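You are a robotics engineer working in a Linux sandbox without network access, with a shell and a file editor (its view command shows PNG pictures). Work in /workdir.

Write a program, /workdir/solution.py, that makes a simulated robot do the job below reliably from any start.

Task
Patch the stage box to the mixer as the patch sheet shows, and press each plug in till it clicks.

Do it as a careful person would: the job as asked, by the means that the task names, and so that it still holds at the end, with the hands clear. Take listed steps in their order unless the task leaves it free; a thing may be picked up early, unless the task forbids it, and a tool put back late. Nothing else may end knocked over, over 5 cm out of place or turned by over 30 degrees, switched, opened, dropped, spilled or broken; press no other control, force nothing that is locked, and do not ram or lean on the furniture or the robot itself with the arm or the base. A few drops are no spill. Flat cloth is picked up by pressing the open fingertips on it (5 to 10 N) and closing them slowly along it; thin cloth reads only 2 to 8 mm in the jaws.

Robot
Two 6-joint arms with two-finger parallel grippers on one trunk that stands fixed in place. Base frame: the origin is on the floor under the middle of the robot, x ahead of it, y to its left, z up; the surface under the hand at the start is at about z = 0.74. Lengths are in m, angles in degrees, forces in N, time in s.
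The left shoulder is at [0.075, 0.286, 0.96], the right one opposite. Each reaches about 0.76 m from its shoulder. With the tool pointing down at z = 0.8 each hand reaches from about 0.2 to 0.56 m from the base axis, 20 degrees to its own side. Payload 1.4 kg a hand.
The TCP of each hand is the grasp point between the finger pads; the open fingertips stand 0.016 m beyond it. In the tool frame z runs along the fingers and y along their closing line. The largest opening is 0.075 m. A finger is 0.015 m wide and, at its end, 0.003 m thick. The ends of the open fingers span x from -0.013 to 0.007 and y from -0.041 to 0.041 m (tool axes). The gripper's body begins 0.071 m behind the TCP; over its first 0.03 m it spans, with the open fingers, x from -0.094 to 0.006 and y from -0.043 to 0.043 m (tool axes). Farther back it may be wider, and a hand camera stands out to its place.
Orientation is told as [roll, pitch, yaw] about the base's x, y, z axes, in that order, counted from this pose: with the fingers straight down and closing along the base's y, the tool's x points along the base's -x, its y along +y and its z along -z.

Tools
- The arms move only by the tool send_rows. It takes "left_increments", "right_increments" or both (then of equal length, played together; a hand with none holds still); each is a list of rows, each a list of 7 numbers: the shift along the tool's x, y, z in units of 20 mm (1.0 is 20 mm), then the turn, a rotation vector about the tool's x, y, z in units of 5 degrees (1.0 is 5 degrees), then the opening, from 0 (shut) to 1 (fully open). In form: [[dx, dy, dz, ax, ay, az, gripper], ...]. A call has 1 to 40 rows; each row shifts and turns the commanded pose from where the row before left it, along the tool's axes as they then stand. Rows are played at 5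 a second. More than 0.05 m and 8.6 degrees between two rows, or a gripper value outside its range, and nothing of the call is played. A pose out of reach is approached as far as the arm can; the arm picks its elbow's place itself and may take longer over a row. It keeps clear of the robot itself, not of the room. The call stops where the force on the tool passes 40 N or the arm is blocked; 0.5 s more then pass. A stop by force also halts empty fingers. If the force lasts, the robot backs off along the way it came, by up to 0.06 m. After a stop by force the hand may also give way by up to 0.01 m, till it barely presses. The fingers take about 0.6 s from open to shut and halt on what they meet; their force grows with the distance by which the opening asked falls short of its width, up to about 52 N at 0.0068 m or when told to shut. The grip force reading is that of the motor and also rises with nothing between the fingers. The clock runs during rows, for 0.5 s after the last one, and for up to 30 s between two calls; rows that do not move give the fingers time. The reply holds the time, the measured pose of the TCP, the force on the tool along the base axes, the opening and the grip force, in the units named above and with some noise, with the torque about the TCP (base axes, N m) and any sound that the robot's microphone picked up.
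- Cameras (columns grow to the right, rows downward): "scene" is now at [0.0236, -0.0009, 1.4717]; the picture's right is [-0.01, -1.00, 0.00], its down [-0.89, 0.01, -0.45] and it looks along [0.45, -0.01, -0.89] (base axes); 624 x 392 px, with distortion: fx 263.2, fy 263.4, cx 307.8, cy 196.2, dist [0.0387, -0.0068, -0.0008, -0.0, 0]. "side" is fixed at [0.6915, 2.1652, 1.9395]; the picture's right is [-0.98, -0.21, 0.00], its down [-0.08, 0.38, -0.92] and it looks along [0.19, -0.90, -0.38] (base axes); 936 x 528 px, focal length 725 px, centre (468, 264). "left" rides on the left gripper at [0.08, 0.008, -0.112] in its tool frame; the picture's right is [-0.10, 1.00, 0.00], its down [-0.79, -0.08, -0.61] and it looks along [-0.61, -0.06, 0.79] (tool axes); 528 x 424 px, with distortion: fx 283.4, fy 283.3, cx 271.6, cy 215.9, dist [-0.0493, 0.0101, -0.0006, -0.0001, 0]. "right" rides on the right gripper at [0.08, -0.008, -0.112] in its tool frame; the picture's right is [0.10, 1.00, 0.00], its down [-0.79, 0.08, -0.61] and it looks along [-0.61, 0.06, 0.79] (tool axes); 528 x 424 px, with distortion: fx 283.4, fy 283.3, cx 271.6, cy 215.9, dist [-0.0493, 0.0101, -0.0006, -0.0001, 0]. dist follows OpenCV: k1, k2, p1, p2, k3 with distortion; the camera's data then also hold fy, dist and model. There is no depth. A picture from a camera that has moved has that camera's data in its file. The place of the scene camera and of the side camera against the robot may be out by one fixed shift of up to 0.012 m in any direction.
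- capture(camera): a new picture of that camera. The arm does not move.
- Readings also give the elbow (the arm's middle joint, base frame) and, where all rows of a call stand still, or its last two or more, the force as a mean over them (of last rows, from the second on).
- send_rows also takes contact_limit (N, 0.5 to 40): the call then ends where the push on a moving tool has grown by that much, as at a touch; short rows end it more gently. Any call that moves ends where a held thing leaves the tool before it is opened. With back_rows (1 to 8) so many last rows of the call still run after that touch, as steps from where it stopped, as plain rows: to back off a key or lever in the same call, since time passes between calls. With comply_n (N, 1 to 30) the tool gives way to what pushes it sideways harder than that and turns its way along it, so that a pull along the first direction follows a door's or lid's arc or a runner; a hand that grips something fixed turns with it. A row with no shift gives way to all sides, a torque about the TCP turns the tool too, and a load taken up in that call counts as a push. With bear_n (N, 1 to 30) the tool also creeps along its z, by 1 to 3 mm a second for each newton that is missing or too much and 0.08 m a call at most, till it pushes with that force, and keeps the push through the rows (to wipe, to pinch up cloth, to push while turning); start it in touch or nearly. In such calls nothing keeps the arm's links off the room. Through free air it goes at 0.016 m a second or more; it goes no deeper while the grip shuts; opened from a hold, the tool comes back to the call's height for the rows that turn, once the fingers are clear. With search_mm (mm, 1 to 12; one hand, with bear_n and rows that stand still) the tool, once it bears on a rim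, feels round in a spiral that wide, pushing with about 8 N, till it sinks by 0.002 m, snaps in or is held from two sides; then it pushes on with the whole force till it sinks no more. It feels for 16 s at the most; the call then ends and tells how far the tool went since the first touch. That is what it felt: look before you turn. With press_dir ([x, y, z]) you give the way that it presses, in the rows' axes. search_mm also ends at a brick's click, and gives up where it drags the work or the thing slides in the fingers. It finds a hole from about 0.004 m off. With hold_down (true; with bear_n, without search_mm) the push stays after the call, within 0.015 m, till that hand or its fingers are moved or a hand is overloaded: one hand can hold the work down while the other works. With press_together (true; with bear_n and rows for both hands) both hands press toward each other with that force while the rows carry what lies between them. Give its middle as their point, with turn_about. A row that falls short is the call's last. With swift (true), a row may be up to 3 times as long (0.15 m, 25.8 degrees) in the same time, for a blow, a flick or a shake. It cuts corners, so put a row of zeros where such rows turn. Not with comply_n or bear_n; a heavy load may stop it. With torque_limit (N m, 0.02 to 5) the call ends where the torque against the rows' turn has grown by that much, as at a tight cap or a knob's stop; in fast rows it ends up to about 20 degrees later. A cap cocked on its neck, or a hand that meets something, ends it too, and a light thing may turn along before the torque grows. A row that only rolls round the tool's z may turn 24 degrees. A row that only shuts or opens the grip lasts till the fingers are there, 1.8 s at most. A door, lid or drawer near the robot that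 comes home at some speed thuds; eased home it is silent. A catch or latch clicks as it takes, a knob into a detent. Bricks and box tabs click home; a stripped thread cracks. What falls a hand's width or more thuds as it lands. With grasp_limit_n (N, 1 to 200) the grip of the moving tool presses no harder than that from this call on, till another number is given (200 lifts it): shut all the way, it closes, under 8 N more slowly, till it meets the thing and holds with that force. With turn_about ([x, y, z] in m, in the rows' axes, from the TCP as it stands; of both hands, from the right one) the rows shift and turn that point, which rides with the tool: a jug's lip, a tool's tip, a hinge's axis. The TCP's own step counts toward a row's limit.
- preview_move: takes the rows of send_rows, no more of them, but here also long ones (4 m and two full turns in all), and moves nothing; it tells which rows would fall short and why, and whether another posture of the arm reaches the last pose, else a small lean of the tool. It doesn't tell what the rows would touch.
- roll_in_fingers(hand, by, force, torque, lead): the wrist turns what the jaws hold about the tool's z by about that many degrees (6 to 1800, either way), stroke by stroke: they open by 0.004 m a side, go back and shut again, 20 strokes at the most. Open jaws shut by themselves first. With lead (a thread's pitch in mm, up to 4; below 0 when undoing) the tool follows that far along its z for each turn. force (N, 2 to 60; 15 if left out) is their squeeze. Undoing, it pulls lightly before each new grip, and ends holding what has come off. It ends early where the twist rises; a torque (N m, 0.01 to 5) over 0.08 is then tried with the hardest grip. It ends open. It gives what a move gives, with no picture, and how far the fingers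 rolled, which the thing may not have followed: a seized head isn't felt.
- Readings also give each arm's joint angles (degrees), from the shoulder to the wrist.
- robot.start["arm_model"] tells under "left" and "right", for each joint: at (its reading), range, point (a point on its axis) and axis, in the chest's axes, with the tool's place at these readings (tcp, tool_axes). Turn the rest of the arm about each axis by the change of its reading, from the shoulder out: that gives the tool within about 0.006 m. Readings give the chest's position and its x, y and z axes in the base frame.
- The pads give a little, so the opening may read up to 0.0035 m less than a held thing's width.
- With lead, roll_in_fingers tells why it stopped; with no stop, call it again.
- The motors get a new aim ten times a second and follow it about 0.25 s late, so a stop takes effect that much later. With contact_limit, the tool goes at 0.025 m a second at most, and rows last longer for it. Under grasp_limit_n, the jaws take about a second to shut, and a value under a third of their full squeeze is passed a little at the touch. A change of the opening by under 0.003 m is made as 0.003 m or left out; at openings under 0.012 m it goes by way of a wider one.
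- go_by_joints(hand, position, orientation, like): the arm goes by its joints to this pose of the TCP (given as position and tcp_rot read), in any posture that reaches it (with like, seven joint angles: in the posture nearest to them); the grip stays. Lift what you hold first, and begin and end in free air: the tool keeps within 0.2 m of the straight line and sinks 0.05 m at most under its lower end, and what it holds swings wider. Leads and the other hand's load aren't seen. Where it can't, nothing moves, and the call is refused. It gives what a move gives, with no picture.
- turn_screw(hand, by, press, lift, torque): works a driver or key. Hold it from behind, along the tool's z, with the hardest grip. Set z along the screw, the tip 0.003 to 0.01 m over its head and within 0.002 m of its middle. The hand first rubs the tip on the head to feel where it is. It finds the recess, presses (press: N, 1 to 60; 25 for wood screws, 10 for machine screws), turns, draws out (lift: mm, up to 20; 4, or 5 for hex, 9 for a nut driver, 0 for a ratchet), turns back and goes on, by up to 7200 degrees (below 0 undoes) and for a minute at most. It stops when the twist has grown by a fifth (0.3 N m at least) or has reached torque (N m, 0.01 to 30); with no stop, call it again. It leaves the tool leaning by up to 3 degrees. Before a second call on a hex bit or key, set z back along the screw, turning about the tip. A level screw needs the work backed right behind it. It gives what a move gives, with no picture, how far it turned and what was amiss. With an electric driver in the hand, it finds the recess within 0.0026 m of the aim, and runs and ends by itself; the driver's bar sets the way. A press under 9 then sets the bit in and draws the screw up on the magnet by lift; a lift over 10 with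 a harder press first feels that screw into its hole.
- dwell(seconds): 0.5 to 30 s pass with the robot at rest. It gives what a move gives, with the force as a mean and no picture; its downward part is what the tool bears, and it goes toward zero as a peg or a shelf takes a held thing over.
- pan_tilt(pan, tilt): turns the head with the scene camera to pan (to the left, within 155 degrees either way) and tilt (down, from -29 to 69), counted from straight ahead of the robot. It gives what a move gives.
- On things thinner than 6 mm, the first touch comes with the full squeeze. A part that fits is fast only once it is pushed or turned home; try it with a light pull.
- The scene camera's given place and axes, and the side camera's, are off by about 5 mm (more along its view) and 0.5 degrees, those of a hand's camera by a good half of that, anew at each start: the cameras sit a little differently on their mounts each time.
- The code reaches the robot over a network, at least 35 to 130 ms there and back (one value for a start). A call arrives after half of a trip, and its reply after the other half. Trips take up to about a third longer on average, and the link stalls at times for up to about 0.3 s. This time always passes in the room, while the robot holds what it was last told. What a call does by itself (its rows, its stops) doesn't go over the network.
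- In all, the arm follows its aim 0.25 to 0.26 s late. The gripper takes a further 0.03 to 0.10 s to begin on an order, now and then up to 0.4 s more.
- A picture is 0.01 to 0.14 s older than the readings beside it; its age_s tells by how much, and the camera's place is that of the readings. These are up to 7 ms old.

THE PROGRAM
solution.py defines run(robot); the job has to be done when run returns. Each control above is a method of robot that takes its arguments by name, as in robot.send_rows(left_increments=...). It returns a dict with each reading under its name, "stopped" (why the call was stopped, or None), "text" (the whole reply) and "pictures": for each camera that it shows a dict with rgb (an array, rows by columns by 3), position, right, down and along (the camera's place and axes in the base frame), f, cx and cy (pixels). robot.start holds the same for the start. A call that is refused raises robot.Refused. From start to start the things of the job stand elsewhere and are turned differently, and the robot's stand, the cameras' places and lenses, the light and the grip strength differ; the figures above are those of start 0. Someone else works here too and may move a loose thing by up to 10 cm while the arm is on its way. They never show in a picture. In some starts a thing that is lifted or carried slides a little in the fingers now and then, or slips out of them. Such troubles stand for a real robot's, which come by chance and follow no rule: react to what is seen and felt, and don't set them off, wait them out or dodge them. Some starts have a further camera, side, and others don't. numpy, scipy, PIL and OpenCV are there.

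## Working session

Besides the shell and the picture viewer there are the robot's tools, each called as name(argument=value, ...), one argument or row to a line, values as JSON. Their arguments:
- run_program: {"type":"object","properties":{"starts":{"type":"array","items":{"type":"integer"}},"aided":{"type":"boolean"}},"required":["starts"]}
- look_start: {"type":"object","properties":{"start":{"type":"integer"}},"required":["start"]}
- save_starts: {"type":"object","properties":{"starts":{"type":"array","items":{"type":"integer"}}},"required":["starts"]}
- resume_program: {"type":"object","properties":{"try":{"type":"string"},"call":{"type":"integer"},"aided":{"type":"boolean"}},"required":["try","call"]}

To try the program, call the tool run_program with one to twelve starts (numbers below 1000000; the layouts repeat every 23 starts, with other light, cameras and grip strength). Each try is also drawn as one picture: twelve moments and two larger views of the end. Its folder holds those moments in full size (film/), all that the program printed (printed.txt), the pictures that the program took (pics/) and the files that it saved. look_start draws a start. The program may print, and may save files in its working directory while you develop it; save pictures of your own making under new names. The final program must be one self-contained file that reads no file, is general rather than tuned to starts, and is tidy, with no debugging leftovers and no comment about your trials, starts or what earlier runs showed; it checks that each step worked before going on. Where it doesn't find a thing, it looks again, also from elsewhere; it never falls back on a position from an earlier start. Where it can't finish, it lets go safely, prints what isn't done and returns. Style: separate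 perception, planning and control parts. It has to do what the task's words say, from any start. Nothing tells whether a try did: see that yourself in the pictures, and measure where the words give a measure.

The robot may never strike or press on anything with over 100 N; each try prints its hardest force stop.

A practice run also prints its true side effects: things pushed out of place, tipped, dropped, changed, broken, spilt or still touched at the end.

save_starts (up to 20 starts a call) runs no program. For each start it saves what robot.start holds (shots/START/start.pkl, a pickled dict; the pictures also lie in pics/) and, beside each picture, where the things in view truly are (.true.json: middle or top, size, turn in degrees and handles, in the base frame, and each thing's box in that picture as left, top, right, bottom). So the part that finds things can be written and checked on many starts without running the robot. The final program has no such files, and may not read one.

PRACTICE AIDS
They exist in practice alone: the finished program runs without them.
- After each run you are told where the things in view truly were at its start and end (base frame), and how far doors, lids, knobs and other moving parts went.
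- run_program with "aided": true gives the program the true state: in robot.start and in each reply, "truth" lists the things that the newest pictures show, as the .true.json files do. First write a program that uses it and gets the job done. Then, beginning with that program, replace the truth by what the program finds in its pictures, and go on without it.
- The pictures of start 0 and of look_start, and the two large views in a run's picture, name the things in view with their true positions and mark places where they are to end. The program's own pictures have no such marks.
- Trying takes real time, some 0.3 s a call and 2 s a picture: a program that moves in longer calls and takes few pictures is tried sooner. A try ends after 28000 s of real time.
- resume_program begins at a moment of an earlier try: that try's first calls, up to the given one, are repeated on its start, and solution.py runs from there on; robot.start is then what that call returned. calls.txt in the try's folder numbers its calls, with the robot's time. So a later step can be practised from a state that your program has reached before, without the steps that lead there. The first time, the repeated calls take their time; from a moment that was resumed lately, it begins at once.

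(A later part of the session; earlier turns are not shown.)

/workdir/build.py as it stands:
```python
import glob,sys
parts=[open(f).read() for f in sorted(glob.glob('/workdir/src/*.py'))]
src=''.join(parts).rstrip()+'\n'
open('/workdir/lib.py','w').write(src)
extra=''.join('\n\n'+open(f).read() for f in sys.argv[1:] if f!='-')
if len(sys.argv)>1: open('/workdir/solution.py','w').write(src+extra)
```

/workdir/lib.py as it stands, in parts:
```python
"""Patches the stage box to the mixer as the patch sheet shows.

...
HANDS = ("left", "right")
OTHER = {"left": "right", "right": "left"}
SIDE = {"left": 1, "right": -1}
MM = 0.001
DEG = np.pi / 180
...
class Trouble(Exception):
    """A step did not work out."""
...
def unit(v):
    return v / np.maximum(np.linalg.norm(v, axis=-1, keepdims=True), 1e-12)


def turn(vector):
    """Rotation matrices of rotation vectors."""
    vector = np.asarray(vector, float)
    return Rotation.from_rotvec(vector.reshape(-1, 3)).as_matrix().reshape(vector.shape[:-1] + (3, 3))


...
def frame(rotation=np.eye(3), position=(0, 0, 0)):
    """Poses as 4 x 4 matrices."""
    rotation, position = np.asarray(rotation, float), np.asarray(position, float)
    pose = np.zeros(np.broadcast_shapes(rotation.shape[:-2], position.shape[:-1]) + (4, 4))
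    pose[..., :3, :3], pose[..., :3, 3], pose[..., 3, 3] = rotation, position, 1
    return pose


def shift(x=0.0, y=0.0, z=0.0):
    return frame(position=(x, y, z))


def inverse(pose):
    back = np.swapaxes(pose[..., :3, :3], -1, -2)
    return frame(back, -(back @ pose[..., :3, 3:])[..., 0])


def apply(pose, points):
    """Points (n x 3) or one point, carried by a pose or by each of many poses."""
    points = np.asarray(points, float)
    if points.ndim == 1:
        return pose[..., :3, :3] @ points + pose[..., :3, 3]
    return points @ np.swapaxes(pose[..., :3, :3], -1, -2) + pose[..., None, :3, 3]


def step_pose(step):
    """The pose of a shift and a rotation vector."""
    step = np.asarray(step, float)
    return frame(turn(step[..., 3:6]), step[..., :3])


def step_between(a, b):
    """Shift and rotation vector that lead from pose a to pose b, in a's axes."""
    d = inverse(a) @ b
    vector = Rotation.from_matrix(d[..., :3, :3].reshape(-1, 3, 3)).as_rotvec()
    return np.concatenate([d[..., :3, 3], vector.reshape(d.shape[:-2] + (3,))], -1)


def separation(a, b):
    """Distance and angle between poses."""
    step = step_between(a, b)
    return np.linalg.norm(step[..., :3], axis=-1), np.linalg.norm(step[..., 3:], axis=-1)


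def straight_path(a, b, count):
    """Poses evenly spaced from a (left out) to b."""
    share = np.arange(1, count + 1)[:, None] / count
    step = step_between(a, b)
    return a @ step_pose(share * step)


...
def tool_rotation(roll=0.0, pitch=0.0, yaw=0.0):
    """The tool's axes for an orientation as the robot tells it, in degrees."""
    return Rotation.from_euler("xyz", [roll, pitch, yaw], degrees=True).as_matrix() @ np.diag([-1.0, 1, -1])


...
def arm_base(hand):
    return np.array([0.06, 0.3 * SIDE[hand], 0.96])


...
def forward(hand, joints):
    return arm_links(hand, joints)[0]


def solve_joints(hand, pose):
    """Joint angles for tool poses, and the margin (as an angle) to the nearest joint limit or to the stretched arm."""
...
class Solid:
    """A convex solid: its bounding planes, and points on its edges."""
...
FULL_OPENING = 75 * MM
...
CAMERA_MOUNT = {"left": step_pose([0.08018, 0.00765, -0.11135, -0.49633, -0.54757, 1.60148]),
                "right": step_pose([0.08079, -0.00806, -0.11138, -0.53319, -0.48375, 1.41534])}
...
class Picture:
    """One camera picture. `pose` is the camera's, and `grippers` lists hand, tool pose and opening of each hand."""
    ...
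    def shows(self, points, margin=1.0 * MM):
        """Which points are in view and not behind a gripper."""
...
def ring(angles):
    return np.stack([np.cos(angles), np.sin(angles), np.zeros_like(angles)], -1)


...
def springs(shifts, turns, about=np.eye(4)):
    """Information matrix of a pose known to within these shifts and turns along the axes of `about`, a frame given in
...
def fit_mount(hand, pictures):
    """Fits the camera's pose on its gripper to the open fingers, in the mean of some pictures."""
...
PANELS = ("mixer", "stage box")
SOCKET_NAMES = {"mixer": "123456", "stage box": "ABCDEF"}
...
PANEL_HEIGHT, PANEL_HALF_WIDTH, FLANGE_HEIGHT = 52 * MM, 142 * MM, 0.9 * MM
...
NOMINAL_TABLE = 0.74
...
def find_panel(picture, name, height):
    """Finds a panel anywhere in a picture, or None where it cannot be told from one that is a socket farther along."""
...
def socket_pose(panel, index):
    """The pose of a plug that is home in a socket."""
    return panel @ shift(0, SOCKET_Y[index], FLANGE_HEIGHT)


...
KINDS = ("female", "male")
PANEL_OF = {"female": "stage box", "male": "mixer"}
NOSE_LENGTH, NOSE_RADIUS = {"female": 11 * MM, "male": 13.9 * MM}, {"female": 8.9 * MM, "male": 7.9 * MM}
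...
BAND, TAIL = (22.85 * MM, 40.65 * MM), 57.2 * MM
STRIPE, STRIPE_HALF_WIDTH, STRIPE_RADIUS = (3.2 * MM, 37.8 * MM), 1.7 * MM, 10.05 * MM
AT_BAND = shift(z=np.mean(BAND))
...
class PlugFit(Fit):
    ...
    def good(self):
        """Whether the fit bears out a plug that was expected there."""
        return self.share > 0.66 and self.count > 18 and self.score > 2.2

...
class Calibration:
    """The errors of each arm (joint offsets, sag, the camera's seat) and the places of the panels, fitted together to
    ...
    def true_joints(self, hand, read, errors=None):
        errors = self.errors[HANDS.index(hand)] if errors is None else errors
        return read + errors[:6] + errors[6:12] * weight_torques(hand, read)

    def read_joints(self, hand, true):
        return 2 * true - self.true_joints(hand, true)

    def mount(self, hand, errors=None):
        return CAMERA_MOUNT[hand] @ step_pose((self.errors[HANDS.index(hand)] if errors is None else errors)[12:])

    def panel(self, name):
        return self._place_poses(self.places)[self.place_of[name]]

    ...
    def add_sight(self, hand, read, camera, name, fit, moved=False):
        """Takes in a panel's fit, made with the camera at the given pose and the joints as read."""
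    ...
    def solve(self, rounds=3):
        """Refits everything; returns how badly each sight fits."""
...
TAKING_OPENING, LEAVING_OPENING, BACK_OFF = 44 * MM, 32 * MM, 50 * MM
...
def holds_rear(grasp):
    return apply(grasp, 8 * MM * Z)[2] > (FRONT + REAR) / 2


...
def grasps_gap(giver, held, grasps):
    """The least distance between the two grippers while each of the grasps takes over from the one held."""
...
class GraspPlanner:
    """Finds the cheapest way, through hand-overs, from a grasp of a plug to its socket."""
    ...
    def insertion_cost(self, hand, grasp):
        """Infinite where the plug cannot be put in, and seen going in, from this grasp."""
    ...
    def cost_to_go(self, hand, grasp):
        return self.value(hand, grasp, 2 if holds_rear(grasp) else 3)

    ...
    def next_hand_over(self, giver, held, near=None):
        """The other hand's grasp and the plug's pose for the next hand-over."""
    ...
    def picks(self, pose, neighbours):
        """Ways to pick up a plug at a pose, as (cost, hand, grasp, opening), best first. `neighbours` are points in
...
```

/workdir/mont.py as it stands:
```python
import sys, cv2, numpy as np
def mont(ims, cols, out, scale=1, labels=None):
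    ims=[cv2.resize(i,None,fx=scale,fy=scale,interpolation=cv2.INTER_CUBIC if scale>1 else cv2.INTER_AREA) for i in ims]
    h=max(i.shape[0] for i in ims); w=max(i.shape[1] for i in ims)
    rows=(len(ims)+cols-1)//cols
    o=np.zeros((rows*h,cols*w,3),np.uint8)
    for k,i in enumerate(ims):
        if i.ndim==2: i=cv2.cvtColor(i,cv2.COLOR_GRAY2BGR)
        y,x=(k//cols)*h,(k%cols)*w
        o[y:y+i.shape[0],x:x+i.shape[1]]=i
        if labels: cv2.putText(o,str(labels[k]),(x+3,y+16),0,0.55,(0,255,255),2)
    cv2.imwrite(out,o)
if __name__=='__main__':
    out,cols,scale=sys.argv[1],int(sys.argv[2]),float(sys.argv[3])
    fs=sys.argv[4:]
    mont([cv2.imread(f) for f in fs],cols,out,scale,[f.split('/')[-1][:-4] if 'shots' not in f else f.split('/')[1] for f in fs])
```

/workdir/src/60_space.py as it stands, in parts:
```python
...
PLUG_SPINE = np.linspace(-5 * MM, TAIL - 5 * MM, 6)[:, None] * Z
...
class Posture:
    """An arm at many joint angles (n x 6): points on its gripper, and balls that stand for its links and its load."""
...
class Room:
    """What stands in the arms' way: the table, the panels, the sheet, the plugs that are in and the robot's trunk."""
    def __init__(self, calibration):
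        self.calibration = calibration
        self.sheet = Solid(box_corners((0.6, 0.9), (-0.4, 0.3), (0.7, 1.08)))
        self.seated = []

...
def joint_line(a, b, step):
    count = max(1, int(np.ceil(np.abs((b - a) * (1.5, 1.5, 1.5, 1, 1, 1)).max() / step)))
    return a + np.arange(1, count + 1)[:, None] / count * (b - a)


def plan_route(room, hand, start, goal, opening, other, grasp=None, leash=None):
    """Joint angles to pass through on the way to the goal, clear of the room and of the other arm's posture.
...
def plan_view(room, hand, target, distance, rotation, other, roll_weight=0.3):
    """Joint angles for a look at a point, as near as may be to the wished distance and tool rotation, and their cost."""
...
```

```bash
cd /workdir; cat > src/70_control.py <<'EOF'
# ======================================================================================================================
# Control
# ======================================================================================================================

ROW_UNITS = np.r_[[20 * MM] * 3, [5 * DEG] * 3]
JOINT_FRICTION = np.array([0.16, 0.3, 0.14, 0.18, 0.22, 0.16]) * DEG
PLUG_WIDTHS = (15 * MM, 22 * MM)


class Arms:
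    """Moves the arms and takes their pictures. Joints and poses are the true ones, as far as the calibration knows.

    The robot takes steps from its last commanded pose, so that pose (the aim) is kept track of. Each joint's aim leads
    its goal by what friction will hold it back.
    """

    def __init__(self, robot, calibration):
        self.robot, self.calibration, self.reading = robot, calibration, robot.start
        self.aims = {hand: self._read_pose(hand) for hand in HANDS}
        self.leads = {hand: np.zeros(6) for hand in HANDS}
        self.grips = {hand: FULL_OPENING for hand in HANDS}

    def _read_pose(self, hand):
        return frame(tool_rotation(*self.reading[f"{hand}_tcp_rot"]), self.reading[f"{hand}_position"])

    def _read_joints(self, hand):
        return solve_joints(hand, self._read_pose(hand))[0]

    def joints(self, hand):
        return self.calibration.true_joints(hand, self._read_joints(hand))

    def tool(self, hand):
        return forward(hand, self.joints(hand))

    def opening(self, hand):
        return max(self.reading[f"{hand}_gripper_width"], 0.0)

    def force(self, hand):
        return np.array(self.reading[f"{hand}_contact_force"])

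    def holds_plug(self, hand):
        return self.grips[hand] == 0 and PLUG_WIDTHS[0] < self.opening(hand) < PLUG_WIDTHS[1]

    def picture(self, hand):
        picture = Picture(self.robot.capture(camera=hand)["pictures"][hand])
        picture.hand, picture.read = hand, solve_joints(hand, picture.pose @ inverse(CAMERA_MOUNT[hand]))[0]
        return self.place(picture)

    def place(self, picture):
        """Sets the camera and the grippers of the newest picture where the calibration puts them."""
        hand, other = picture.hand, OTHER[picture.hand]
        picture.tool = forward(hand, self.calibration.true_joints(hand, picture.read))
        picture.pose = picture.tool @ self.calibration.mount(hand)
        picture.grippers = [(hand, picture.tool, self.opening(hand)), (other, self.tool(other), self.opening(other))]
        return picture

    def _send(self, hand, steps, **options):
        rows = [[*map(float, step / ROW_UNITS), self.grips[hand] / FULL_OPENING] for step in steps]
        try:
            self.reading = self.robot.send_rows(**{f"{hand}_increments": rows}, **options)
        except self.robot.Refused as refusal:
            raise Trouble(f"the {hand} arm refused a move: {refusal}") from refusal

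    def _take_up_aim(self, hand):
        self.aims[hand] = forward(hand, self._read_joints(hand) + self.leads[hand])

    def grip(self, hand, opening):
        """Sets the fingers; 0 shuts them with their full force."""
        if opening != self.grips[hand]:
            self.grips[hand] = opening
            self._send(hand, np.zeros((3, 6)))

    def follow(self, hand, path, pace=1.0, **options):
        """Goes along closely spaced joint angles. Returns whether the arm got to their end."""
        read = np.vstack([self._read_joints(hand), self.calibration.read_joints(hand, path)])
        distance, angle = separation(*(forward(hand, part) for part in (read[:-1], read[1:])))
        progress = np.r_[0, np.cumsum(np.maximum(distance / 0.032, angle / (6 * DEG)))] / pace
        marks = np.linspace(0, progress[-1], int(progress[-1]) + 2)
        read = np.stack([np.interp(marks, progress, column) for column in read.T], 1)
        for start in range(0, len(read) - 1, 39):
            part, aims = read[start:start + 40], [self.aims[hand]]
            for before, joints in zip(part, part[1:]):
                self.leads[hand] = np.clip(self.leads[hand] + 3 * (joints - before), -JOINT_FRICTION, JOINT_FRICTION)
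                aims.append(forward(hand, joints + self.leads[hand]))
            self._send(hand, step_between(np.array(aims), np.array(aims[1:] + aims[-1:])), **options)
            miss = step_between(forward(hand, part[-1]), self._read_pose(hand))
            self.aims[hand] = aims[-1] @ step_pose(0.35 * miss)
            if self.reading["stopped"] or np.linalg.norm(miss[:3]) > 15 * MM:
                self._take_up_aim(hand)
                return False
        return True

    def travel(self, hand, corners, pace=1.0):
        corners = [self.joints(hand), *corners]
        if not self.follow(hand, np.vstack([joint_line(a, b, DEG) for a, b in zip(corners, corners[1:])]), pace):
            raise Trouble(f"the {hand} arm was held up on its way")

    def move(self, hand, goal, pace=0.5, **options):
        """Takes the tool straight to a pose, or as far as it reaches. Returns whether it got there."""
        path, margins = solve_joints(hand, straight_path(self.tool(hand), goal, 20))
        reached = np.cumprod(margins > min(0, margins[0] - 0.2 * DEG)).astype(bool)
        return reached.any() and self.follow(hand, path[reached], pace, **options) and reached.all()

    def settle(self, hand, goal, tolerance, point=np.zeros(3), way=Z, tries=5):
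        """Goes to a pose and corrects till a point of the tool is that near its place across the given way."""
        for _ in range(tries):
            if not self.move(hand, goal):
                raise Trouble(f"the {hand} hand did not get to its place")
            miss = apply(inverse(goal) @ self.tool(hand), point) - point
            if np.linalg.norm(np.cross(miss, way)) < tolerance and abs(miss @ way) < 2 * tolerance:
                break

    def press(self, hand, way, force, rows=5, **options):
        """Bears along a way, given in the tool's axes."""
        self._send(hand, np.zeros((rows, 6)), bear_n=force, press_dir=list(map(float, way)), **options)
        self.leads[hand] = np.zeros(6)
        self._take_up_aim(hand)


EOF
cat > src/80_job.py <<'EOF'
# ======================================================================================================================
# The job
# ======================================================================================================================

PARKING = {hand: solve_joints(hand, frame(tool_rotation(0, -10, 0), (0.27, 0.4 * SIDE[hand], 1.02)))[0] for hand in HANDS}
CALIBRATION_VIEWS = [(0.26, (0, -5, 0)), (0.21, (-20, -30, -25)), (0.22, (15, 10, -70)), (0.22, (-15, 5, 35)),
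                     (0.2, (10, -40, 10))]
SIDES = np.arange(36) * 10 * DEG


def unrolled(pose, like):
    """A plug's pose, rolled about its axis to be as near as may be to another."""
    turned = pose[:3, :3].T @ like[:3, :3]
    return pose @ frame(turn(np.arctan2(turned[1, 0] - turned[0, 1], turned[0, 0] + turned[1, 1]) * Z))


class Plug:
    """One end of a lead: its socket, its last known pose, and the odds of its stripe being on each side of that pose."""

    def __init__(self, colour, kind, socket_name):
        self.colour, self.kind, self.panel = colour, kind, PANEL_OF[kind]
        self.index = SOCKET_NAMES[self.panel].index(socket_name)
        self.pose, self.odds, self.partner = None, np.ones(len(SIDES)), None

    def __str__(self):
        return f"{self.colour} {self.kind} plug"

    def socket(self, calibration):
        return socket_pose(calibration.panel(self.panel), self.index)

    def middle(self):
        return apply(self.pose, 22 * MM * Z)

    def note(self, fit, picture, afresh=False):
        """Takes in a fit. Where it shows no stripe, the pose is rolled to where the stripe most likely is."""
        self.pose = fit.pose
        if fit.with_stripe:
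            self.odds = np.where(SIDES == 0, 1, 0.002)
            return
        outward = -ring(SIDES)
        points = STRIPE_RADIUS * outward[:, None] + np.linspace(*STRIPE, 6)[:, None] * Z
        shown = picture.shows(apply(fit.pose, points.reshape(-1, 3))).reshape(len(SIDES), -1).mean(1)
        shown *= np.clip((outward @ unit(apply(inverse(fit.pose), picture.pose[:3, 3]) - points.mean((0, 1))) - 0.3) / 0.3, 0, 1)
        odds = (1 if afresh else self.odds) * (1 - 0.97 * shown ** 2)
        best = (np.exp(3 * np.cos(SIDES - SIDES[:, None])) @ odds).argmax()
        self.pose, self.odds = fit.pose @ frame(turn(SIDES[best] * Z)), np.roll(odds, -best)


class Job:
    """Carries out the patch, one plug after the other."""

    def __init__(self, robot):
        self.calibration = Calibration()
        self.arms = Arms(robot, self.calibration)
        self.room = Room(self.calibration)
        self.plugs = []
        self.hand = self.held = self.leash = None

    # ---- getting about

    def posture(self, hand):
        return Posture(hand, self.arms.joints(hand), self.arms.opening(hand), self.held if hand == self.hand else None)

    def travel(self, hand, joints, opening=None):
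        """Goes to joint angles by a free way; the fingers are set first."""
        if np.abs(joints - self.arms.joints(hand)).max() < 1.5 * DEG and opening is None:
            return
        if opening is not None:
            self.arms.grip(hand, opening)
        load = (self.held, self.leash) if hand == self.hand else ()
        route = plan_route(self.room, hand, self.arms.joints(hand), joints, self.arms.opening(hand), self.posture(OTHER[hand]), *load)
        self.arms.travel(hand, route, 0.7 if load else 1.0)

    def travel_to(self, hand, pose, opening=None):
        self.travel(hand, solve_joints(hand, pose)[0], opening)

    def park(self, hand):
        self.travel(hand, PARKING[hand])

    def view(self, hand, target, distance, orientation, opening=None):
        """A picture of a point, with the tool about at an orientation that is given as for the left hand."""
        self.park(OTHER[hand])
        rotation = tool_rotation(*np.multiply(orientation, (SIDE[hand], 1, SIDE[hand])))
        joints, cost = plan_view(self.room, hand, np.asarray(target), distance, rotation, self.posture(OTHER[hand]))
        if cost == np.inf:
            raise Trouble(f"the {hand} hand cannot look there")
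        self.travel(hand, joints, opening)
        return self.arms.picture(hand)

    # ---- the panels

    def sight_panel(self, picture, name, fit):
        self.calibration.add_sight(picture.hand, picture.read, picture.pose, name, fit)

    def calibrate(self):
        for hand in HANDS:
            pictures = []
            for distance, orientation in CALIBRATION_VIEWS:
                places = self.calibration.places
                target = places[:, :3].mean(0) if len(places) else (0.45, -0.05, NOMINAL_TABLE + PANEL_HEIGHT)
                picture = self.view(hand, target, distance, orientation, FULL_OPENING)
                pictures.append(picture)
                for name in PANELS:
                    fit = find_panel(picture, name, self.calibration.table() + PANEL_HEIGHT)
                    if fit is not None:
                        self.sight_panel(picture, name, fit)
                if self.calibration.place_of:
                    self.calibration.solve()
                if "stage box" in self.calibration.place_of:
                    self.room.sheet = Solid(apply(self.calibration.panel("stage box"), np.array(
                        [(x + .3 * z, y, z) for x in (.075, .3) for y in (-.25, .25) for z in (-.05, .28)])))
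            self.calibration.mount_fits[hand] = fit_mount(hand, pictures)
            self.calibration.solve()

    # ---- finding plugs

    def loose_plugs(self):
        return [plug for plug in self.plugs if plug not in self.room.seated]

    def scan(self, picture):
        """Notes the loose plugs that a picture shows, and returns them."""
        found = []
        seated = [apply(plug.socket(self.calibration), AT_BAND[:3, 3]) for plug in self.room.seated]
        for colour in {plug.colour for plug in self.loose_plugs()}:
            fits = [fit for fit in find_plugs(picture, colour, self.calibration.table())
                    if all(np.linalg.norm(apply(fit.pose, AT_BAND[:3, 3]) - band) > 0.018 for band in seated)]
            fits = sorted(sorted(fits, key=lambda fit: -fit.merit)[:2], key=lambda fit: fit.front)
            kinds = KINDS if len(fits) == 2 else [fit.kind() for fit in fits]
            ends = [plug for plug in self.loose_plugs() if plug.colour == colour]
            for fit, kind in zip(fits, kinds):
                for plug in ends:
                    if plug.kind == kind or len(ends) == len(fits) == 1:
                        plug.note(fit, picture, afresh=True)
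                        found.append(plug)
        return found

    def look_down(self, target, distance):
        hand = "left" if target[1] > self.calibration.panel("mixer")[1, 3] / 2 else "right"
        out = target - arm_base(hand)
        return self.view(hand, target, distance, (0, 8, SIDE[hand] * np.arctan2(out[1], out[0]) / DEG), FULL_OPENING)

    def search_points(self, plug):
        mixer, table = self.calibration.panel("mixer")[:3, 3], self.calibration.table()
        points = np.array([(mixer[0] + x, mixer[1] + y, table + 0.01) for x in (-0.07, 0.1) for y in (0.32, -0.32, 0, 0.5, -0.45)])
        hint = next((known.middle() for known in (plug, plug.partner) if known.pose is not None), None)
        return points if hint is None else points[np.argsort(np.linalg.norm(points - hint, axis=1))]

    def locate(self, plug):
        """Ends with the plug's pose known from a close look."""
        if plug.pose is not None and plug in self.scan(self.look_down(plug.middle(), 0.22)):
            return
        for point in self.search_points(plug):
            if plug in self.scan(self.look_down(point, 0.3)) and plug in self.scan(self.look_down(plug.middle(), 0.2)):
                return
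        raise Trouble(f"the {plug} is nowhere to be seen")

    def refit(self, plug, picture, shifts, turns, about=AT_BAND):
        """Follows a plug into a new picture; returns its pose with the roll it had, or None if it is not there."""
        before = plug.pose
        fit = fit_plug(picture, plug.colour, plug.kind, before, springs(shifts, turns, about))
        if not fit.good():
            return None
        plug.note(fit, picture)
        return unrolled(fit.pose, before)

    # ---- handling a plug

    def planner(self, plug):
        partner = plug.partner
        tied = partner in self.room.seated
        if tied:
            self.leash = apply(partner.socket(self.calibration), TAIL * Z)
        else:
            self.leash = apply((plug if partner.pose is None else partner).pose, TAIL * Z)
        return GraspPlanner(self.room, plug.socket(self.calibration), self.leash, tied)

    def check_grip(self, plug):
        if not self.arms.holds_plug(self.hand):
            raise Trouble(f"the {plug} is not in the {self.hand} hand")

    def study_grasp(self, plug, picture=None):
        """Sees how the plug sits in the hand that holds it."""
        self.check_grip(plug)
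        picture = picture or self.arms.picture(self.hand)
        plug.pose = picture.tool @ inverse(self.held)
        pinch = frame(np.c_[np.cross(self.held[:3, 1], Z), self.held[:3, 1], Z], self.held[2, 3] * Z)
        pinch[:3, :3] = Rotation.from_matrix(pinch[:3, :3]).as_matrix()
        seen = self.refit(plug, picture, (2.5 * MM, 1 * MM, 2.5 * MM), (2 * DEG, 6 * DEG, 10 * DEG), pinch) is not None
        self.held = inverse(plug.pose) @ picture.tool
        return seen

    def close_in(self, plug, hand, pose, grasp, tolerance):
        """From the backed-off pose, takes the open fingers round a plug, looking once more on the way."""
        self.arms.settle(hand, pose @ grasp @ shift(z=-22 * MM), 2 * MM, tries=2)
        seen = self.refit(plug, self.arms.picture(hand), 2 * MM, (2 * DEG, 2 * DEG, 10 * DEG))
        if seen is None:
            raise Trouble(f"the {plug} is no longer before the {hand} hand")
        self.arms.settle(hand, unrolled(seen, pose) @ grasp, tolerance, tries=3)
        self.arms.grip(hand, 0)

    def pick(self, plug):
        self.locate(plug)
        others = [apply(other.pose, PLUG_SPINE) for other in self.loose_plugs() if other is not plug and other.pose is not None]
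        options = self.planner(plug).picks(plug.pose, np.array(others).reshape(-1, 3))
        if not options:
            raise Trouble(f"no hand can take the {plug} where it lies")
        _, hand, grasp, opening = options[0]
        self.park(OTHER[hand])
        self.travel_to(hand, plug.pose @ grasp @ shift(z=-BACK_OFF), opening)
        pose = self.refit(plug, self.arms.picture(hand), 3 * MM, (3 * DEG, 3 * DEG, 15 * DEG))
        if pose is None:
            raise Trouble(f"the {plug} is no longer where it was")
        self.close_in(plug, hand, pose, grasp, 1.5 * MM)
        self.hand, self.held = hand, inverse(plug.pose) @ self.arms.tool(hand)
        self.check_grip(plug)
        self.arms.move(hand, shift(z=0.06) @ self.arms.tool(hand))
        self.study_grasp(plug)

    def hand_over(self, plug, planner):
        giver, taker, near = self.hand, OTHER[self.hand], None
        for _ in range(4):
            grasp, near = planner.next_hand_over(giver, self.held, near)
            self.park(taker)
            self.travel_to(giver, near @ self.held)
            self.study_grasp(plug)
            expected = plug.pose
            self.travel_to(taker, expected @ grasp @ shift(z=-BACK_OFF), TAKING_OPENING)
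            pose = self.refit(plug, self.arms.picture(taker), 4 * MM, (3 * DEG, 3 * DEG, 15 * DEG))
            if pose is None:
                raise Trouble(f"the {taker} hand does not see the {plug}")
            roll = inverse(pose) @ plug.pose
            self.held = inverse(roll) @ self.held
            if planner.cost_to_go(taker, inverse(roll) @ grasp) < planner.cost_to_go(taker, grasp) + 0.8:
                break
            near = near @ roll
        self.close_in(plug, taker, pose, grasp, 1.2 * MM)
        if not self.arms.holds_plug(taker):
            raise Trouble(f"the {taker} hand missed the {plug}")
        self.hand, self.held = taker, inverse(plug.pose) @ self.arms.tool(taker)
        self.arms.grip(giver, LEAVING_OPENING)
        self.arms.move(giver, self.arms.tool(giver) @ shift(z=-BACK_OFF))
        self.study_grasp(plug)

    def sight_socket(self, plug):
        """Sees the held plug and its socket in one picture; returns the socket's pose."""
        picture = self.arms.picture(self.hand)
        if not self.study_grasp(plug, picture):
            raise Trouble(f"the {plug} is not seen in the {self.hand} hand")
        fit = fit_panel(picture, plug.panel, self.calibration.panel(plug.panel), 3.5 * MM, 0.7 * DEG)
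        if fit.share < 0.5 or fit.count < 30:
            raise Trouble(f"the {plug.panel} is not where it was")
        return socket_pose(fit.pose, plug.index)

    def insert(self, plug):
        hand, nose = self.hand, NOSE_LENGTH[plug.kind]
        self.park(OTHER[hand])
        self.travel_to(hand, plug.socket(self.calibration) @ shift(z=nose + 0.025) @ self.held)
        for height in (0.012, 0.004):
            socket = self.sight_socket(plug)
            back = inverse(self.held)
            self.arms.settle(hand, socket @ shift(z=nose + height) @ self.held, 0.8 * MM, apply(back, -nose * Z), back[:3, 2], 8)
        self.sight_socket(plug)
        self.arms.press(hand, -back[:3, 2], 25, search_mm=4)
        socket = self.sight_socket(plug)
        if apply(inverse(socket), plug.pose[:3, 3])[2] > 2.5 * MM:
            raise Trouble(f"the {plug} did not go in")
        self.arms.grip(hand, LEAVING_OPENING)
        self.hand = self.held = None
        self.room.seated.append(plug)
        self.arms.move(hand, self.arms.tool(hand) @ shift(z=-BACK_OFF))

    def patch(self, plug):
        self.pick(plug)
        planner = self.planner(plug)
        for _ in range(5):
            if planner.insertion_cost(self.hand, self.held) < 3.5:
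                return self.insert(plug)
            self.hand_over(plug, planner)
        raise Trouble(f"no hand gets a good hold of the {plug}")


EOF
cat > dev/hooks.py <<'EOF'
import pickle, time, traceback
np.set_printoptions(precision=1,suppress=True,linewidth=220)
DEV={'n':0,'call':0,'fits':[],'truth':{},'pics':{},'depth':0}
SC=np.r_[[1000]*3,[1/DEG]*3]
def desc(g):
    z=g[:3,2];b=np.arccos(-z[2])/DEG*(1 if g[2,0]<0 else -1);c=apply(g,CAMERA_MOUNT['left'][:3,3]*[1,0,1])
    return '%s%.0f b%.0f f%.0f'%('R' if holds_rear(g) else 'N',apply(g,8*MM*Z)[2]*1000,b,np.arctan2(z[1],z[0])/DEG)
def say(*a): print(' '*DEV['depth']+' '.join(str(x) for x in a))
class Spy:
    def __init__(s,r): s.r=r;s.start=r.start;s.Refused=r.Refused
    def capture(s,camera):
        r=s.r.capture(camera=camera);DEV['n']+=1;DEV['call']+=1
        for t in r.get('truth',[]): DEV['truth'][t['name']]=t
        return r
    def send_rows(s,**k):
        r=s.r.send_rows(**k);DEV['call']+=1
        h='left' if 'left_increments' in k else 'right'
        extra=[l for l in r['text'].split('\n') if l.strip() and not l.startswith(('left','right','chest','head','clock'))]
        F=np.array(r[h+'_contact_force'])
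        if extra or r['stopped'] or len(k)>1 or np.linalg.norm(F)>18: say('#%d'%DEV['call'],h,{a:b for a,b in k.items() if 'incr' not in a and a!='press_dir'},'t%.0f'%r['clock'],'F',F,'w',r[h+'_gripper_width'],'STOP' if r['stopped'] else '',r['stopped'] or '',extra)
        return r
    def __getattr__(s,n): return getattr(s.r,n)
def wrap(cls,name,after=None,before=None):
    f=getattr(cls,name)
    def g(self,*a,**k):
        if before: say('>',name,before(self,*a,**k));DEV['depth']+=1
        try: r=f(self,*a,**k)
        finally:
            if before: DEV['depth']-=1
        if after:
            t=after(self,r,*a,**k)
            if t: say(name,t)
        return r
    setattr(cls,name,g)
def _pic(self,p,hand):
    p.n=DEV['n'];DEV['pics'][p.n]=dict(pose=p.pose,grippers=p.grippers,hand=hand,call=DEV['call'],read=p.read,focal=p.focal,centre=p.centre,distortion=p.distortion)
wrap(Arms,'picture',_pic)
_fp=fit_plug
def fit_plug(picture,colour,kind,prior,stiff):
    f=_fp(picture,colour,kind,prior,stiff)
    if kind:
        DEV['fits'].append(('plug',picture.n,picture.pose,colour,kind,f.pose,f.with_stripe,prior,stiff))
        say('pic%d %s fit'%(picture.n,picture.hand),colour,kind,'share %.2f n%.0f sc%.1f fr%.2f st%d'%(f.share,f.count,f.score,f.front,f.with_stripe),step_between(prior,f.pose)*SC,'' if f.good() else 'BAD')
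    return f
_fps=find_plugs
def find_plugs(picture,colour,table):
    r=_fps(picture,colour,table)
    for f in r:
        DEV['fits'].append(('plug',picture.n,picture.pose,colour,f.kind(),f.pose,f.with_stripe,None,None))
    return r
def _scan(self,r,p):
    o=[]
    for pl in r:
        t=DEV['truth'].get(str(pl));o.append('%s%s%s%s'%(pl.colour[0],pl.kind[0],(pl.middle()*1000).round().astype(int),'' if not t else 'e%.0f'%(1000*np.linalg.norm(pl.middle()-t['centre']))))
    return 'pic%d '%p.n+' '.join(o)
wrap(Job,'scan',_scan)
_fpa=fit_panel
def fit_panel(picture,name,pose,a,b):
    f=_fpa(picture,name,pose,a,b)
    if b<2*DEG:
        DEV['fits'].append(('panel',picture.n,picture.pose,name,f.pose));say('pic%d'%picture.n,name,'share %.2f n%.0f'%(f.share,f.count),step_between(pose,f.pose)*SC)
    return f
for _n in ('pick','insert','hand_over','locate'): wrap(Job,_n,before=lambda s,p,*a,**k:'%s call%d t%.0f cpu%.0f'%(p,DEV['call'],s.arms.reading['clock'],time.process_time()))
wrap(Job,'study_grasp',lambda s,r,p,*a:'%s %s w%.1f'%(s.hand,desc(s.held),s.arms.opening(s.hand)*1000))
wrap(Job,'sight_socket',lambda s,r,p,*a:'tip %s tilt %s'%(apply(inverse(r)@p.pose,-NOSE_LENGTH[p.kind]*Z)*1000,step_between(r,p.pose)[3:]/DEG))
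wrap(GraspPlanner,'picks',lambda s,r,*a:['%.1f %s %s o%.0f'%(c,h,desc(g),o*1000) for c,h,g,o in r[:2]] or 'none')
wrap(GraspPlanner,'next_hand_over',lambda s,r,g,held,*a:'%s at %s gap %.0f'%(desc(r[0]),(r[1][:3,3]*1000).round(),grasps_gap(g,held,r[0][None])[0]*1000))
wrap(Arms,'settle',lambda s,r,h,goal,*a,**k:'%s'%(step_between(goal,s.tool(h))*SC))
wrap(Arms,'follow',lambda s,r,h,path,*a,**k:'' if r else 'FAILED %s miss %s'%(h,step_between(forward(h,path[-1]),s.tool(h))*SC))
def dump(job=None):
    pickle.dump({'fits':DEV['fits'],'pics':DEV['pics']},open('log.pkl','wb'))
SHEET={'red':('A','3'),'blue':('B','1'),'yellow':('C','6'),'green':('E','2'),'orange':('F','5')}
def setup(robot):
    job=Job(Spy(robot))
    for c,(a,b) in SHEET.items():
        f,m=Plug(c,'female',a),Plug(c,'male',b);f.partner,m.partner=m,f;job.plugs+=[f,m]
    return job
EOF
cat > dev/x1.py <<'EOF'
def run(robot):
    job=setup(robot)
    try:
        job.calibrate()
        c=job.calibration;print(c.errors[:,:12]/DEG,c.errors[:,12:]*SC,c.places*1000,c.solve(),sep='\n')
        for col in ('yellow','blue','green','orange','red'):
            job.patch([p for p in job.plugs if p.colour==col and p.kind=='female'][0])
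    except Exception: print(traceback.format_exc())
    dump()
EOF
sed -i 's/self.sheet = Solid(box_corners((0.6, 0.9)/self.sheet = Solid(box_corners((0.56, 0.9)/' src/60_space.py
python3 build.py dev/hooks.py dev/x1.py; python3 -c "import solution"
```

```text
(no output)
```

run_program(
  starts=[0],
  aided=true,
)

```text
start 0: the program ran to its end; ended at 51 s after 22 calls; force stops 0; side effects: none; picture: runs/009_start0/film.png
truly, at the start (base frame, m): red lead middle [0.552, -0.407, 0.744]; red female plug middle [0.408, -0.423, 0.75], turned 101.0 degrees; red male plug middle [0.421, -0.471, 0.75], turned -52.0 degrees; blue lead middle [0.509, 0.07, 0.744]; blue female plug middle [0.367, 0.098, 0.75], turned -86.0 degrees; blue male plug middle [0.365, 0.048, 0.75], turned 72.0 degrees; yellow lead middle [0.391, 0.282, 0.745]; yellow female plug middle [0.259, 0.342, 0.75], turned -106.0 degrees; yellow male plug middle [0.246, 0.293, 0.75], turned -107.0 degrees; green lead middle [0.391, -0.358, 0.744]; green female plug middle [0.254, -0.309, 0.75], turned -94.0 degrees; green male plug middle [0.244, -0.358, 0.75], turned -83.0 degrees; orange lead middle [0.431, 0.263, 0.748]; orange female plug middle [0.288, 0.232, 0.75], turned 8.0 degrees; orange male plug middle [0.311, 0.185, 0.75], turned -71.0 degrees; six channel mixer middle [0.329, -0.131, 0.77], turned -87.0 degrees
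truly, at the end (base frame, m): red lead middle [0.552, -0.407, 0.744]; red female plug middle [0.408, -0.423, 0.75], turned 101.0 degrees; red male plug middle [0.421, -0.471, 0.75], turned -52.0 degrees; blue lead middle [0.509, 0.07, 0.744]; blue female plug middle [0.367, 0.098, 0.75], turned -86.0 degrees; blue male plug middle [0.365, 0.048, 0.75], turned 72.0 degrees; yellow lead middle [0.391, 0.282, 0.745]; yellow female plug middle [0.259, 0.342, 0.75], turned -106.0 degrees; yellow male plug middle [0.246, 0.293, 0.75], turned -107.0 degrees; green lead middle [0.391, -0.358, 0.744]; green female plug middle [0.254, -0.309, 0.75], turned -94.0 degrees; green male plug middle [0.244, -0.358, 0.75], turned -83.0 degrees; orange lead middle [0.431, 0.263, 0.748]; orange female plug middle [0.288, 0.232, 0.75], turned 8.0 degrees; orange male plug middle [0.311, 0.185, 0.75], turned -71.0 degrees; stage box middle [0.498, -0.125, 0.766], turned -86.0 degrees
[[-0.9 -1.5  1.4  1.7 -2.5  2.7  0.   0.1  0.   0.   0.1  0. ]
 [-0.3 -1.4  1.   2.4  1.  -0.4  0.   0.1  0.  -0.   0.2  0.2]]
[[ 0.9 -0.   8.1 -0.3  0.1 -0.1]
 [ 0.5  1.8  9.2 -0.1 -0.   0. ]]
[[ 501.9 -128.9  793.9   54.8]]
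[1.6 1.3 1.5 2.  1.7 1.8 1.8 1.6 1.3 1.5]
> pick yellow female plug call22 t51 cpu13
 > locate yellow female plug call22 t51 cpu13
Traceback (most recent call last):
  File "solution.py", line 1728, in run
    job.patch([p for p in job.plugs if p.colour==col and p.kind=='female'][0])
    ~~~~~~~~~^^^^^^^^^^^^^^^^^^^^^^^^^^^^^^^^^^^^^^^^^^^^^^^^^^^^^^^^^^^^^^^^^
  File "solution.py", line 1634, in patch
    self.pick(plug)
    ~~~~~~~~~^^^^^^
  File "solution.py", line 1669, in g
    try: r=f(self,*a,**k)
           ~^^^^^^^^^^^^^
  File "solution.py", line 1563, in pick
    self.locate(plug)
    ~~~~~~~~~~~^^^^^^
  File "solution.py", line 1669, in g
    try: r=f(self,*a,**k)
           ~^^^^^^^^^^^^^
  File "solution.py", line 1513, in locate
    for point in self.search_points(plug):
                 ~~~~~~~~~~~~~~~~~~^^^^^^
  File "solution.py", line 1504, in search_points
    mixer, table = self.calibration.panel("mixer")[:3, 3], self.calibration.table()
                   ~~~~~~~~~~~~~~~~~~~~~~^^^^^^^^^
  File "solution.py", line 816, in panel
    return self._place_poses(self.places)[self.place_of[name]]
                                          ~~~~~~~~~~~~~^^^^^^
KeyError: 'mixer'
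```

```bash
cd /workdir; ls runs/009_start0/pics | head -30; python3 mont.py v/a.png 4 0.8 $(ls runs/009_start0/pics/*.png | tail -10)
```

```text
000_left.json
000_left.png
000_right.json
000_right.png
000_scene.json
000_scene.png
000_side.json
000_side.png
003_left.json
003_left.png
006_left.json
006_left.png
008_left.json
008_left.png
011_left.json
011_left.png
013_left.json
013_left.png
017_right.json
017_right.png
020_right.json
020_right.png
022_right.json
022_right.png
025_right.json
025_right.png
027_right.json
027_right.png
```

View /workdir/v/a.png

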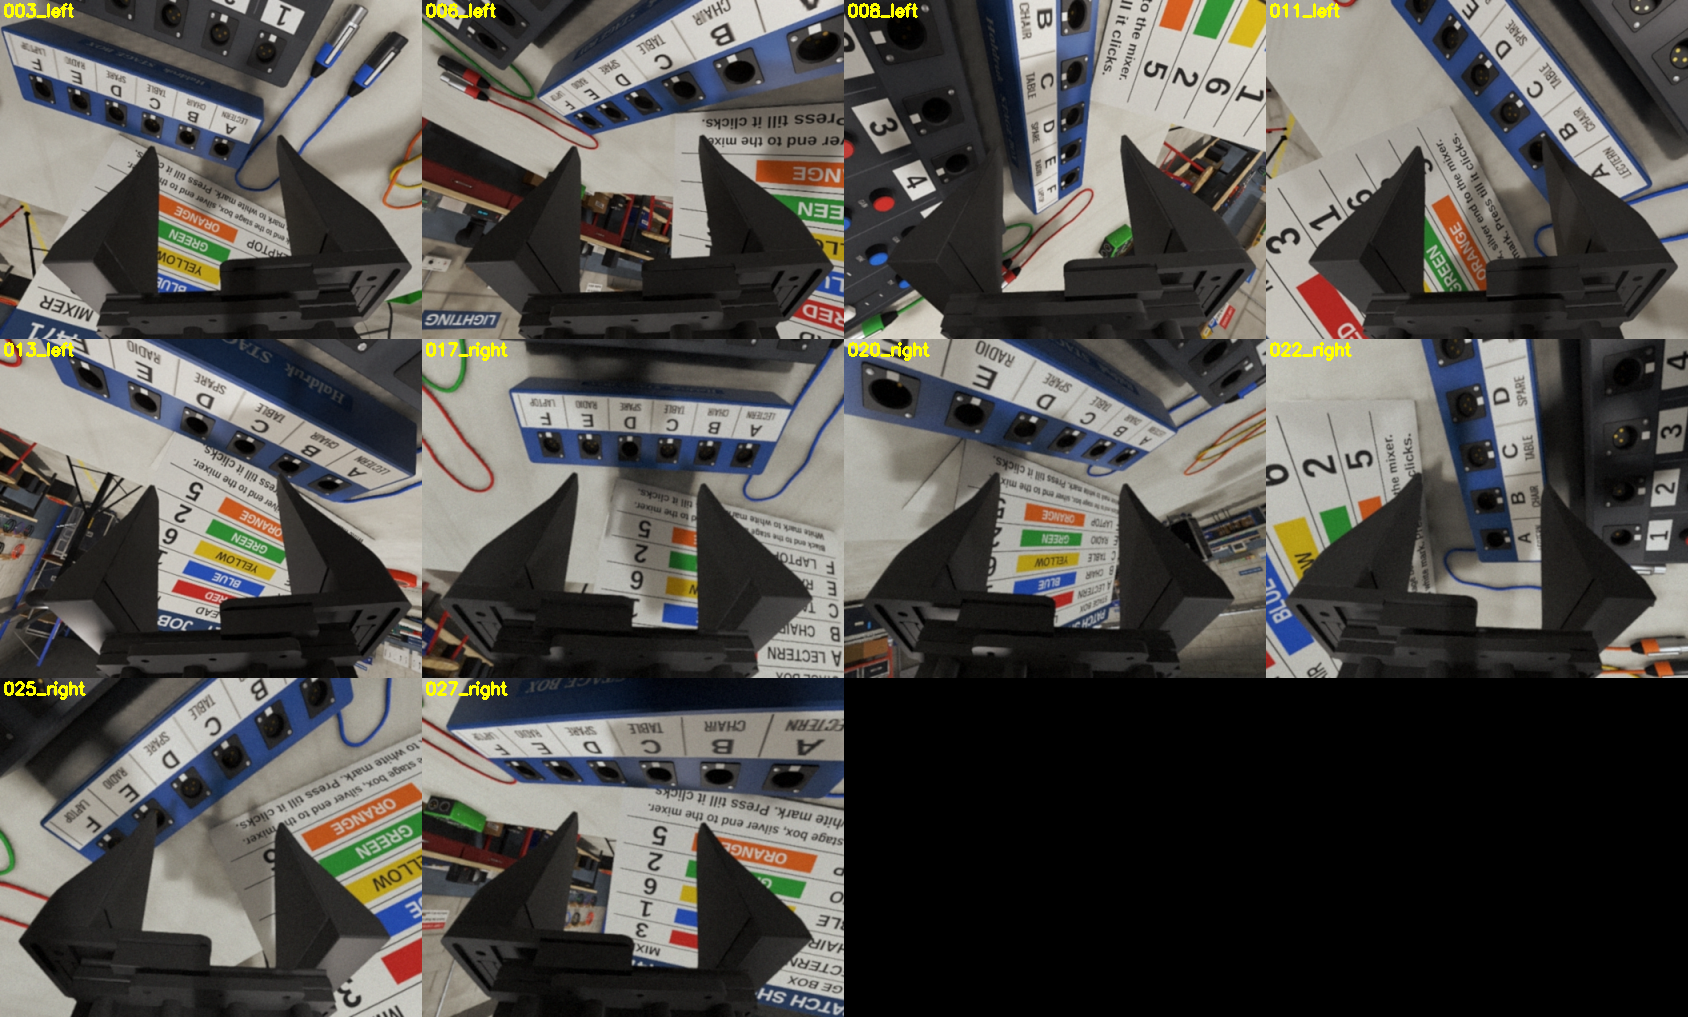

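```bash
cd /workdir; cat runs/009_start0/calls.txt | cut -c1-150 | head -30; python3 - <<'EOF'
s=open('src/80_job.py').read()
s=s.replace('''                places = self.calibration.places
                target = places[:, :3].mean(0) if len(places) else (0.45, -0.05, NOMINAL_TABLE + PANEL_HEIGHT)
''','''                target = self.mixer_row() + (0.02, 0.02 * SIDE[hand], 0)
''')
s=s.replace('''    def calibrate(self):''','''    def mixer_row(self):
        """The middle of the mixer's sockets, as far as it is known yet."""
        for name, behind in zip(PANELS, (0, 0.12)):
            if name in self.calibration.place_of:
                return apply(self.calibration.panel(name), -behind * X)
        return np.array([0.4, -0.06, NOMINAL_TABLE + PANEL_HEIGHT])

    def calibrate(self):''')
open('src/80_job.py','w').write(s)
EOF
python3 build.py dev/hooks.py dev/x1.py
```

```text
1 2.4 s send_rows
2 4.6 s send_rows
3 4.7 s capture
4 8.6 s send_rows
5 8.7 s capture
6 13.2 s send_rows
7 13.2 s capture
8 20.2 s send_rows
9 20.2 s capture
10 23.7 s send_rows
11 23.8 s capture
12 30.0 s send_rows
13 33.1 s send_rows
14 33.2 s capture
15 36.7 s send_rows
16 36.8 s capture
17 40.9 s send_rows
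18 41.0 s capture
19 46.9 s send_rows
20 47.0 s capture
21 50.7 s send_rows
22 50.8 s capture
```

run_program(
  starts=[0],
  aided=true,
)

```text
start 0: the program ran to its end; ended at 115 s after 50 calls; force stops 0; side effects: patch yellow lead female is still touched; picture: runs/010_start0/film.png
truly, at the start (base frame, m): red lead middle [0.552, -0.407, 0.744]; red female plug middle [0.408, -0.423, 0.75], turned 101.0 degrees; red male plug middle [0.421, -0.471, 0.75], turned -52.0 degrees; blue lead middle [0.509, 0.07, 0.744]; blue female plug middle [0.367, 0.098, 0.75], turned -86.0 degrees; blue male plug middle [0.365, 0.048, 0.75], turned 72.0 degrees; yellow lead middle [0.391, 0.282, 0.745]; yellow female plug middle [0.259, 0.342, 0.75], turned -106.0 degrees; yellow male plug middle [0.246, 0.293, 0.75], turned -107.0 degrees; green lead middle [0.391, -0.358, 0.744]; green female plug middle [0.254, -0.309, 0.75], turned -94.0 degrees; green male plug middle [0.244, -0.358, 0.75], turned -83.0 degrees; orange lead middle [0.431, 0.263, 0.748]; orange female plug middle [0.288, 0.232, 0.75], turned 8.0 degrees; orange male plug middle [0.311, 0.185, 0.75], turned -71.0 degrees; six channel mixer middle [0.329, -0.131, 0.77], turned -87.0 degrees
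truly, at the end (base frame, m): red lead middle [0.552, -0.407, 0.744]; red female plug middle [0.408, -0.423, 0.75], turned 101.0 degrees; red male plug middle [0.421, -0.471, 0.75], turned -52.0 degrees; blue lead middle [0.509, 0.07, 0.744]; blue female plug middle [0.367, 0.098, 0.75], turned -86.0 degrees; blue male plug middle [0.365, 0.048, 0.75], turned 72.0 degrees; yellow lead middle [0.421, 0.231, 0.823]; yellow female plug middle [0.376, 0.189, 0.959], turned -45.0 degrees; yellow male plug middle [0.248, 0.274, 0.75], turned 65.0 degrees; green lead middle [0.391, -0.358, 0.744]; green female plug middle [0.254, -0.309, 0.75], turned -94.0 degrees; green male plug middle [0.244, -0.358, 0.75], turned -83.0 degrees; orange lead middle [0.436, 0.226, 0.779]; orange female plug middle [0.294, 0.211, 0.751], turned 94.0 degrees; orange male plug middle [0.314, 0.175, 0.75], turned 109.0 degrees; six channel mixer middle [0.329, -0.131, 0.77], turned -87.0 degrees
[[-0.8 -0.4  0.   2.3 -2.2  2.8  0.   0.1  0.   0.3 -0.3  0.1]
 [-0.6 -1.2  1.1  2.4  1.  -0.7  0.   0.1 -0.   0.3  0.1  0.3]]
[[ 1.1 -0.1  7.8 -0.3  0.  -0.1]
 [ 0.6  1.8  9.  -0.1 -0.   0.1]]
[[ 384.1 -134.2  794.    42.7]
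 [ 503.1 -131.6  794.    54.2]]
[1.9 2.1 1.4 1.9 3.7 1.7 2.  3.9 1.4 1.5 0.9 1.1 1.7 2.1 0.9 1.5 1.5]
> pick yellow female plug call22 t50 cpu13
 > locate yellow female plug call22 t50 cpu13
  scan pic11 bf[353  93 750]e15 of[276 229 752]e12 om[300 182 749]e11
  scan pic12 rf[ 388 -429  751]e21 rm[ 401 -478  753]e21
  scan pic13 om[300 183 750]e12
  scan pic14 bf[347  97 750]e20 yf[244 341 751]e15 ym[232 292 748]e14 of[271 231 750]e17 om[295 184 749]e16
  scan pic15 yf[245 339 752]e15 ym[232 291 751]e14 of[271 228 750]e17 om[295 182 749]e16
 picks ['2.8 left R36 b85 f-1 o38', '2.9 left R37 b72 f-1 o38']
 pic16 left fit yellow female share 1.00 n90 sc4.0 fr0.22 st1 [-0.2  1.1  1.6  0.  -0.5  0.3] 
 settle [ 0.6 -1.8 -1.9  0.1 -0.3 -0. ]
 pic17 left fit yellow female share 0.99 n89 sc4.0 fr0.24 st1 [ 0.4 -0.6 -0.9 -0.3  0.1 -0.4] 
 settle [ 0.8 -0.5  1.4  0.   0.3  0. ]
 pic18 left fit yellow female share 0.96 n74 sc3.9 fr0.28 st1 [-0.3  0.3 -0.1 -0.8  0.1 -0.2] 
 study_grasp left R37 b85 f0 w18.3
> hand_over yellow female plug call45 t104 cpu36
 next_hand_over N9 b135 f90 at [346. 176. 958.] gap 12
 pic19 left fit yellow female share 0.92 n71 sc3.8 fr0.42 st1 [0.3 0.1 0.1 0.1 0.3 0.7] 
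 study_grasp left R37 b85 f-0 w18.1
 pic20 right fit yellow female share 0.64 n47 sc2.7 fr0.38 st1 [-0.7 -1.9 -5.   3.9 -0.3 69.8] BAD
Traceback (most recent call last):
  File "solution.py", line 1734, in run
    job.patch([p for p in job.plugs if p.colour==col and p.kind=='female'][0])
    ~~~~~~~~~^^^^^^^^^^^^^^^^^^^^^^^^^^^^^^^^^^^^^^^^^^^^^^^^^^^^^^^^^^^^^^^^^
  File "solution.py", line 1645, in patch
    self.hand_over(plug, planner)
    ~~~~~~~~~~~~~~^^^^^^^^^^^^^^^
  File "solution.py", line 1675, in g
    try: r=f(self,*a,**k)
           ~^^^^^^^^^^^^^
  File "solution.py", line 1597, in hand_over
    raise Trouble(f"the {taker} hand does not see the {plug}")
<run_path>.Trouble: the right hand does not see the yellow female plug
```

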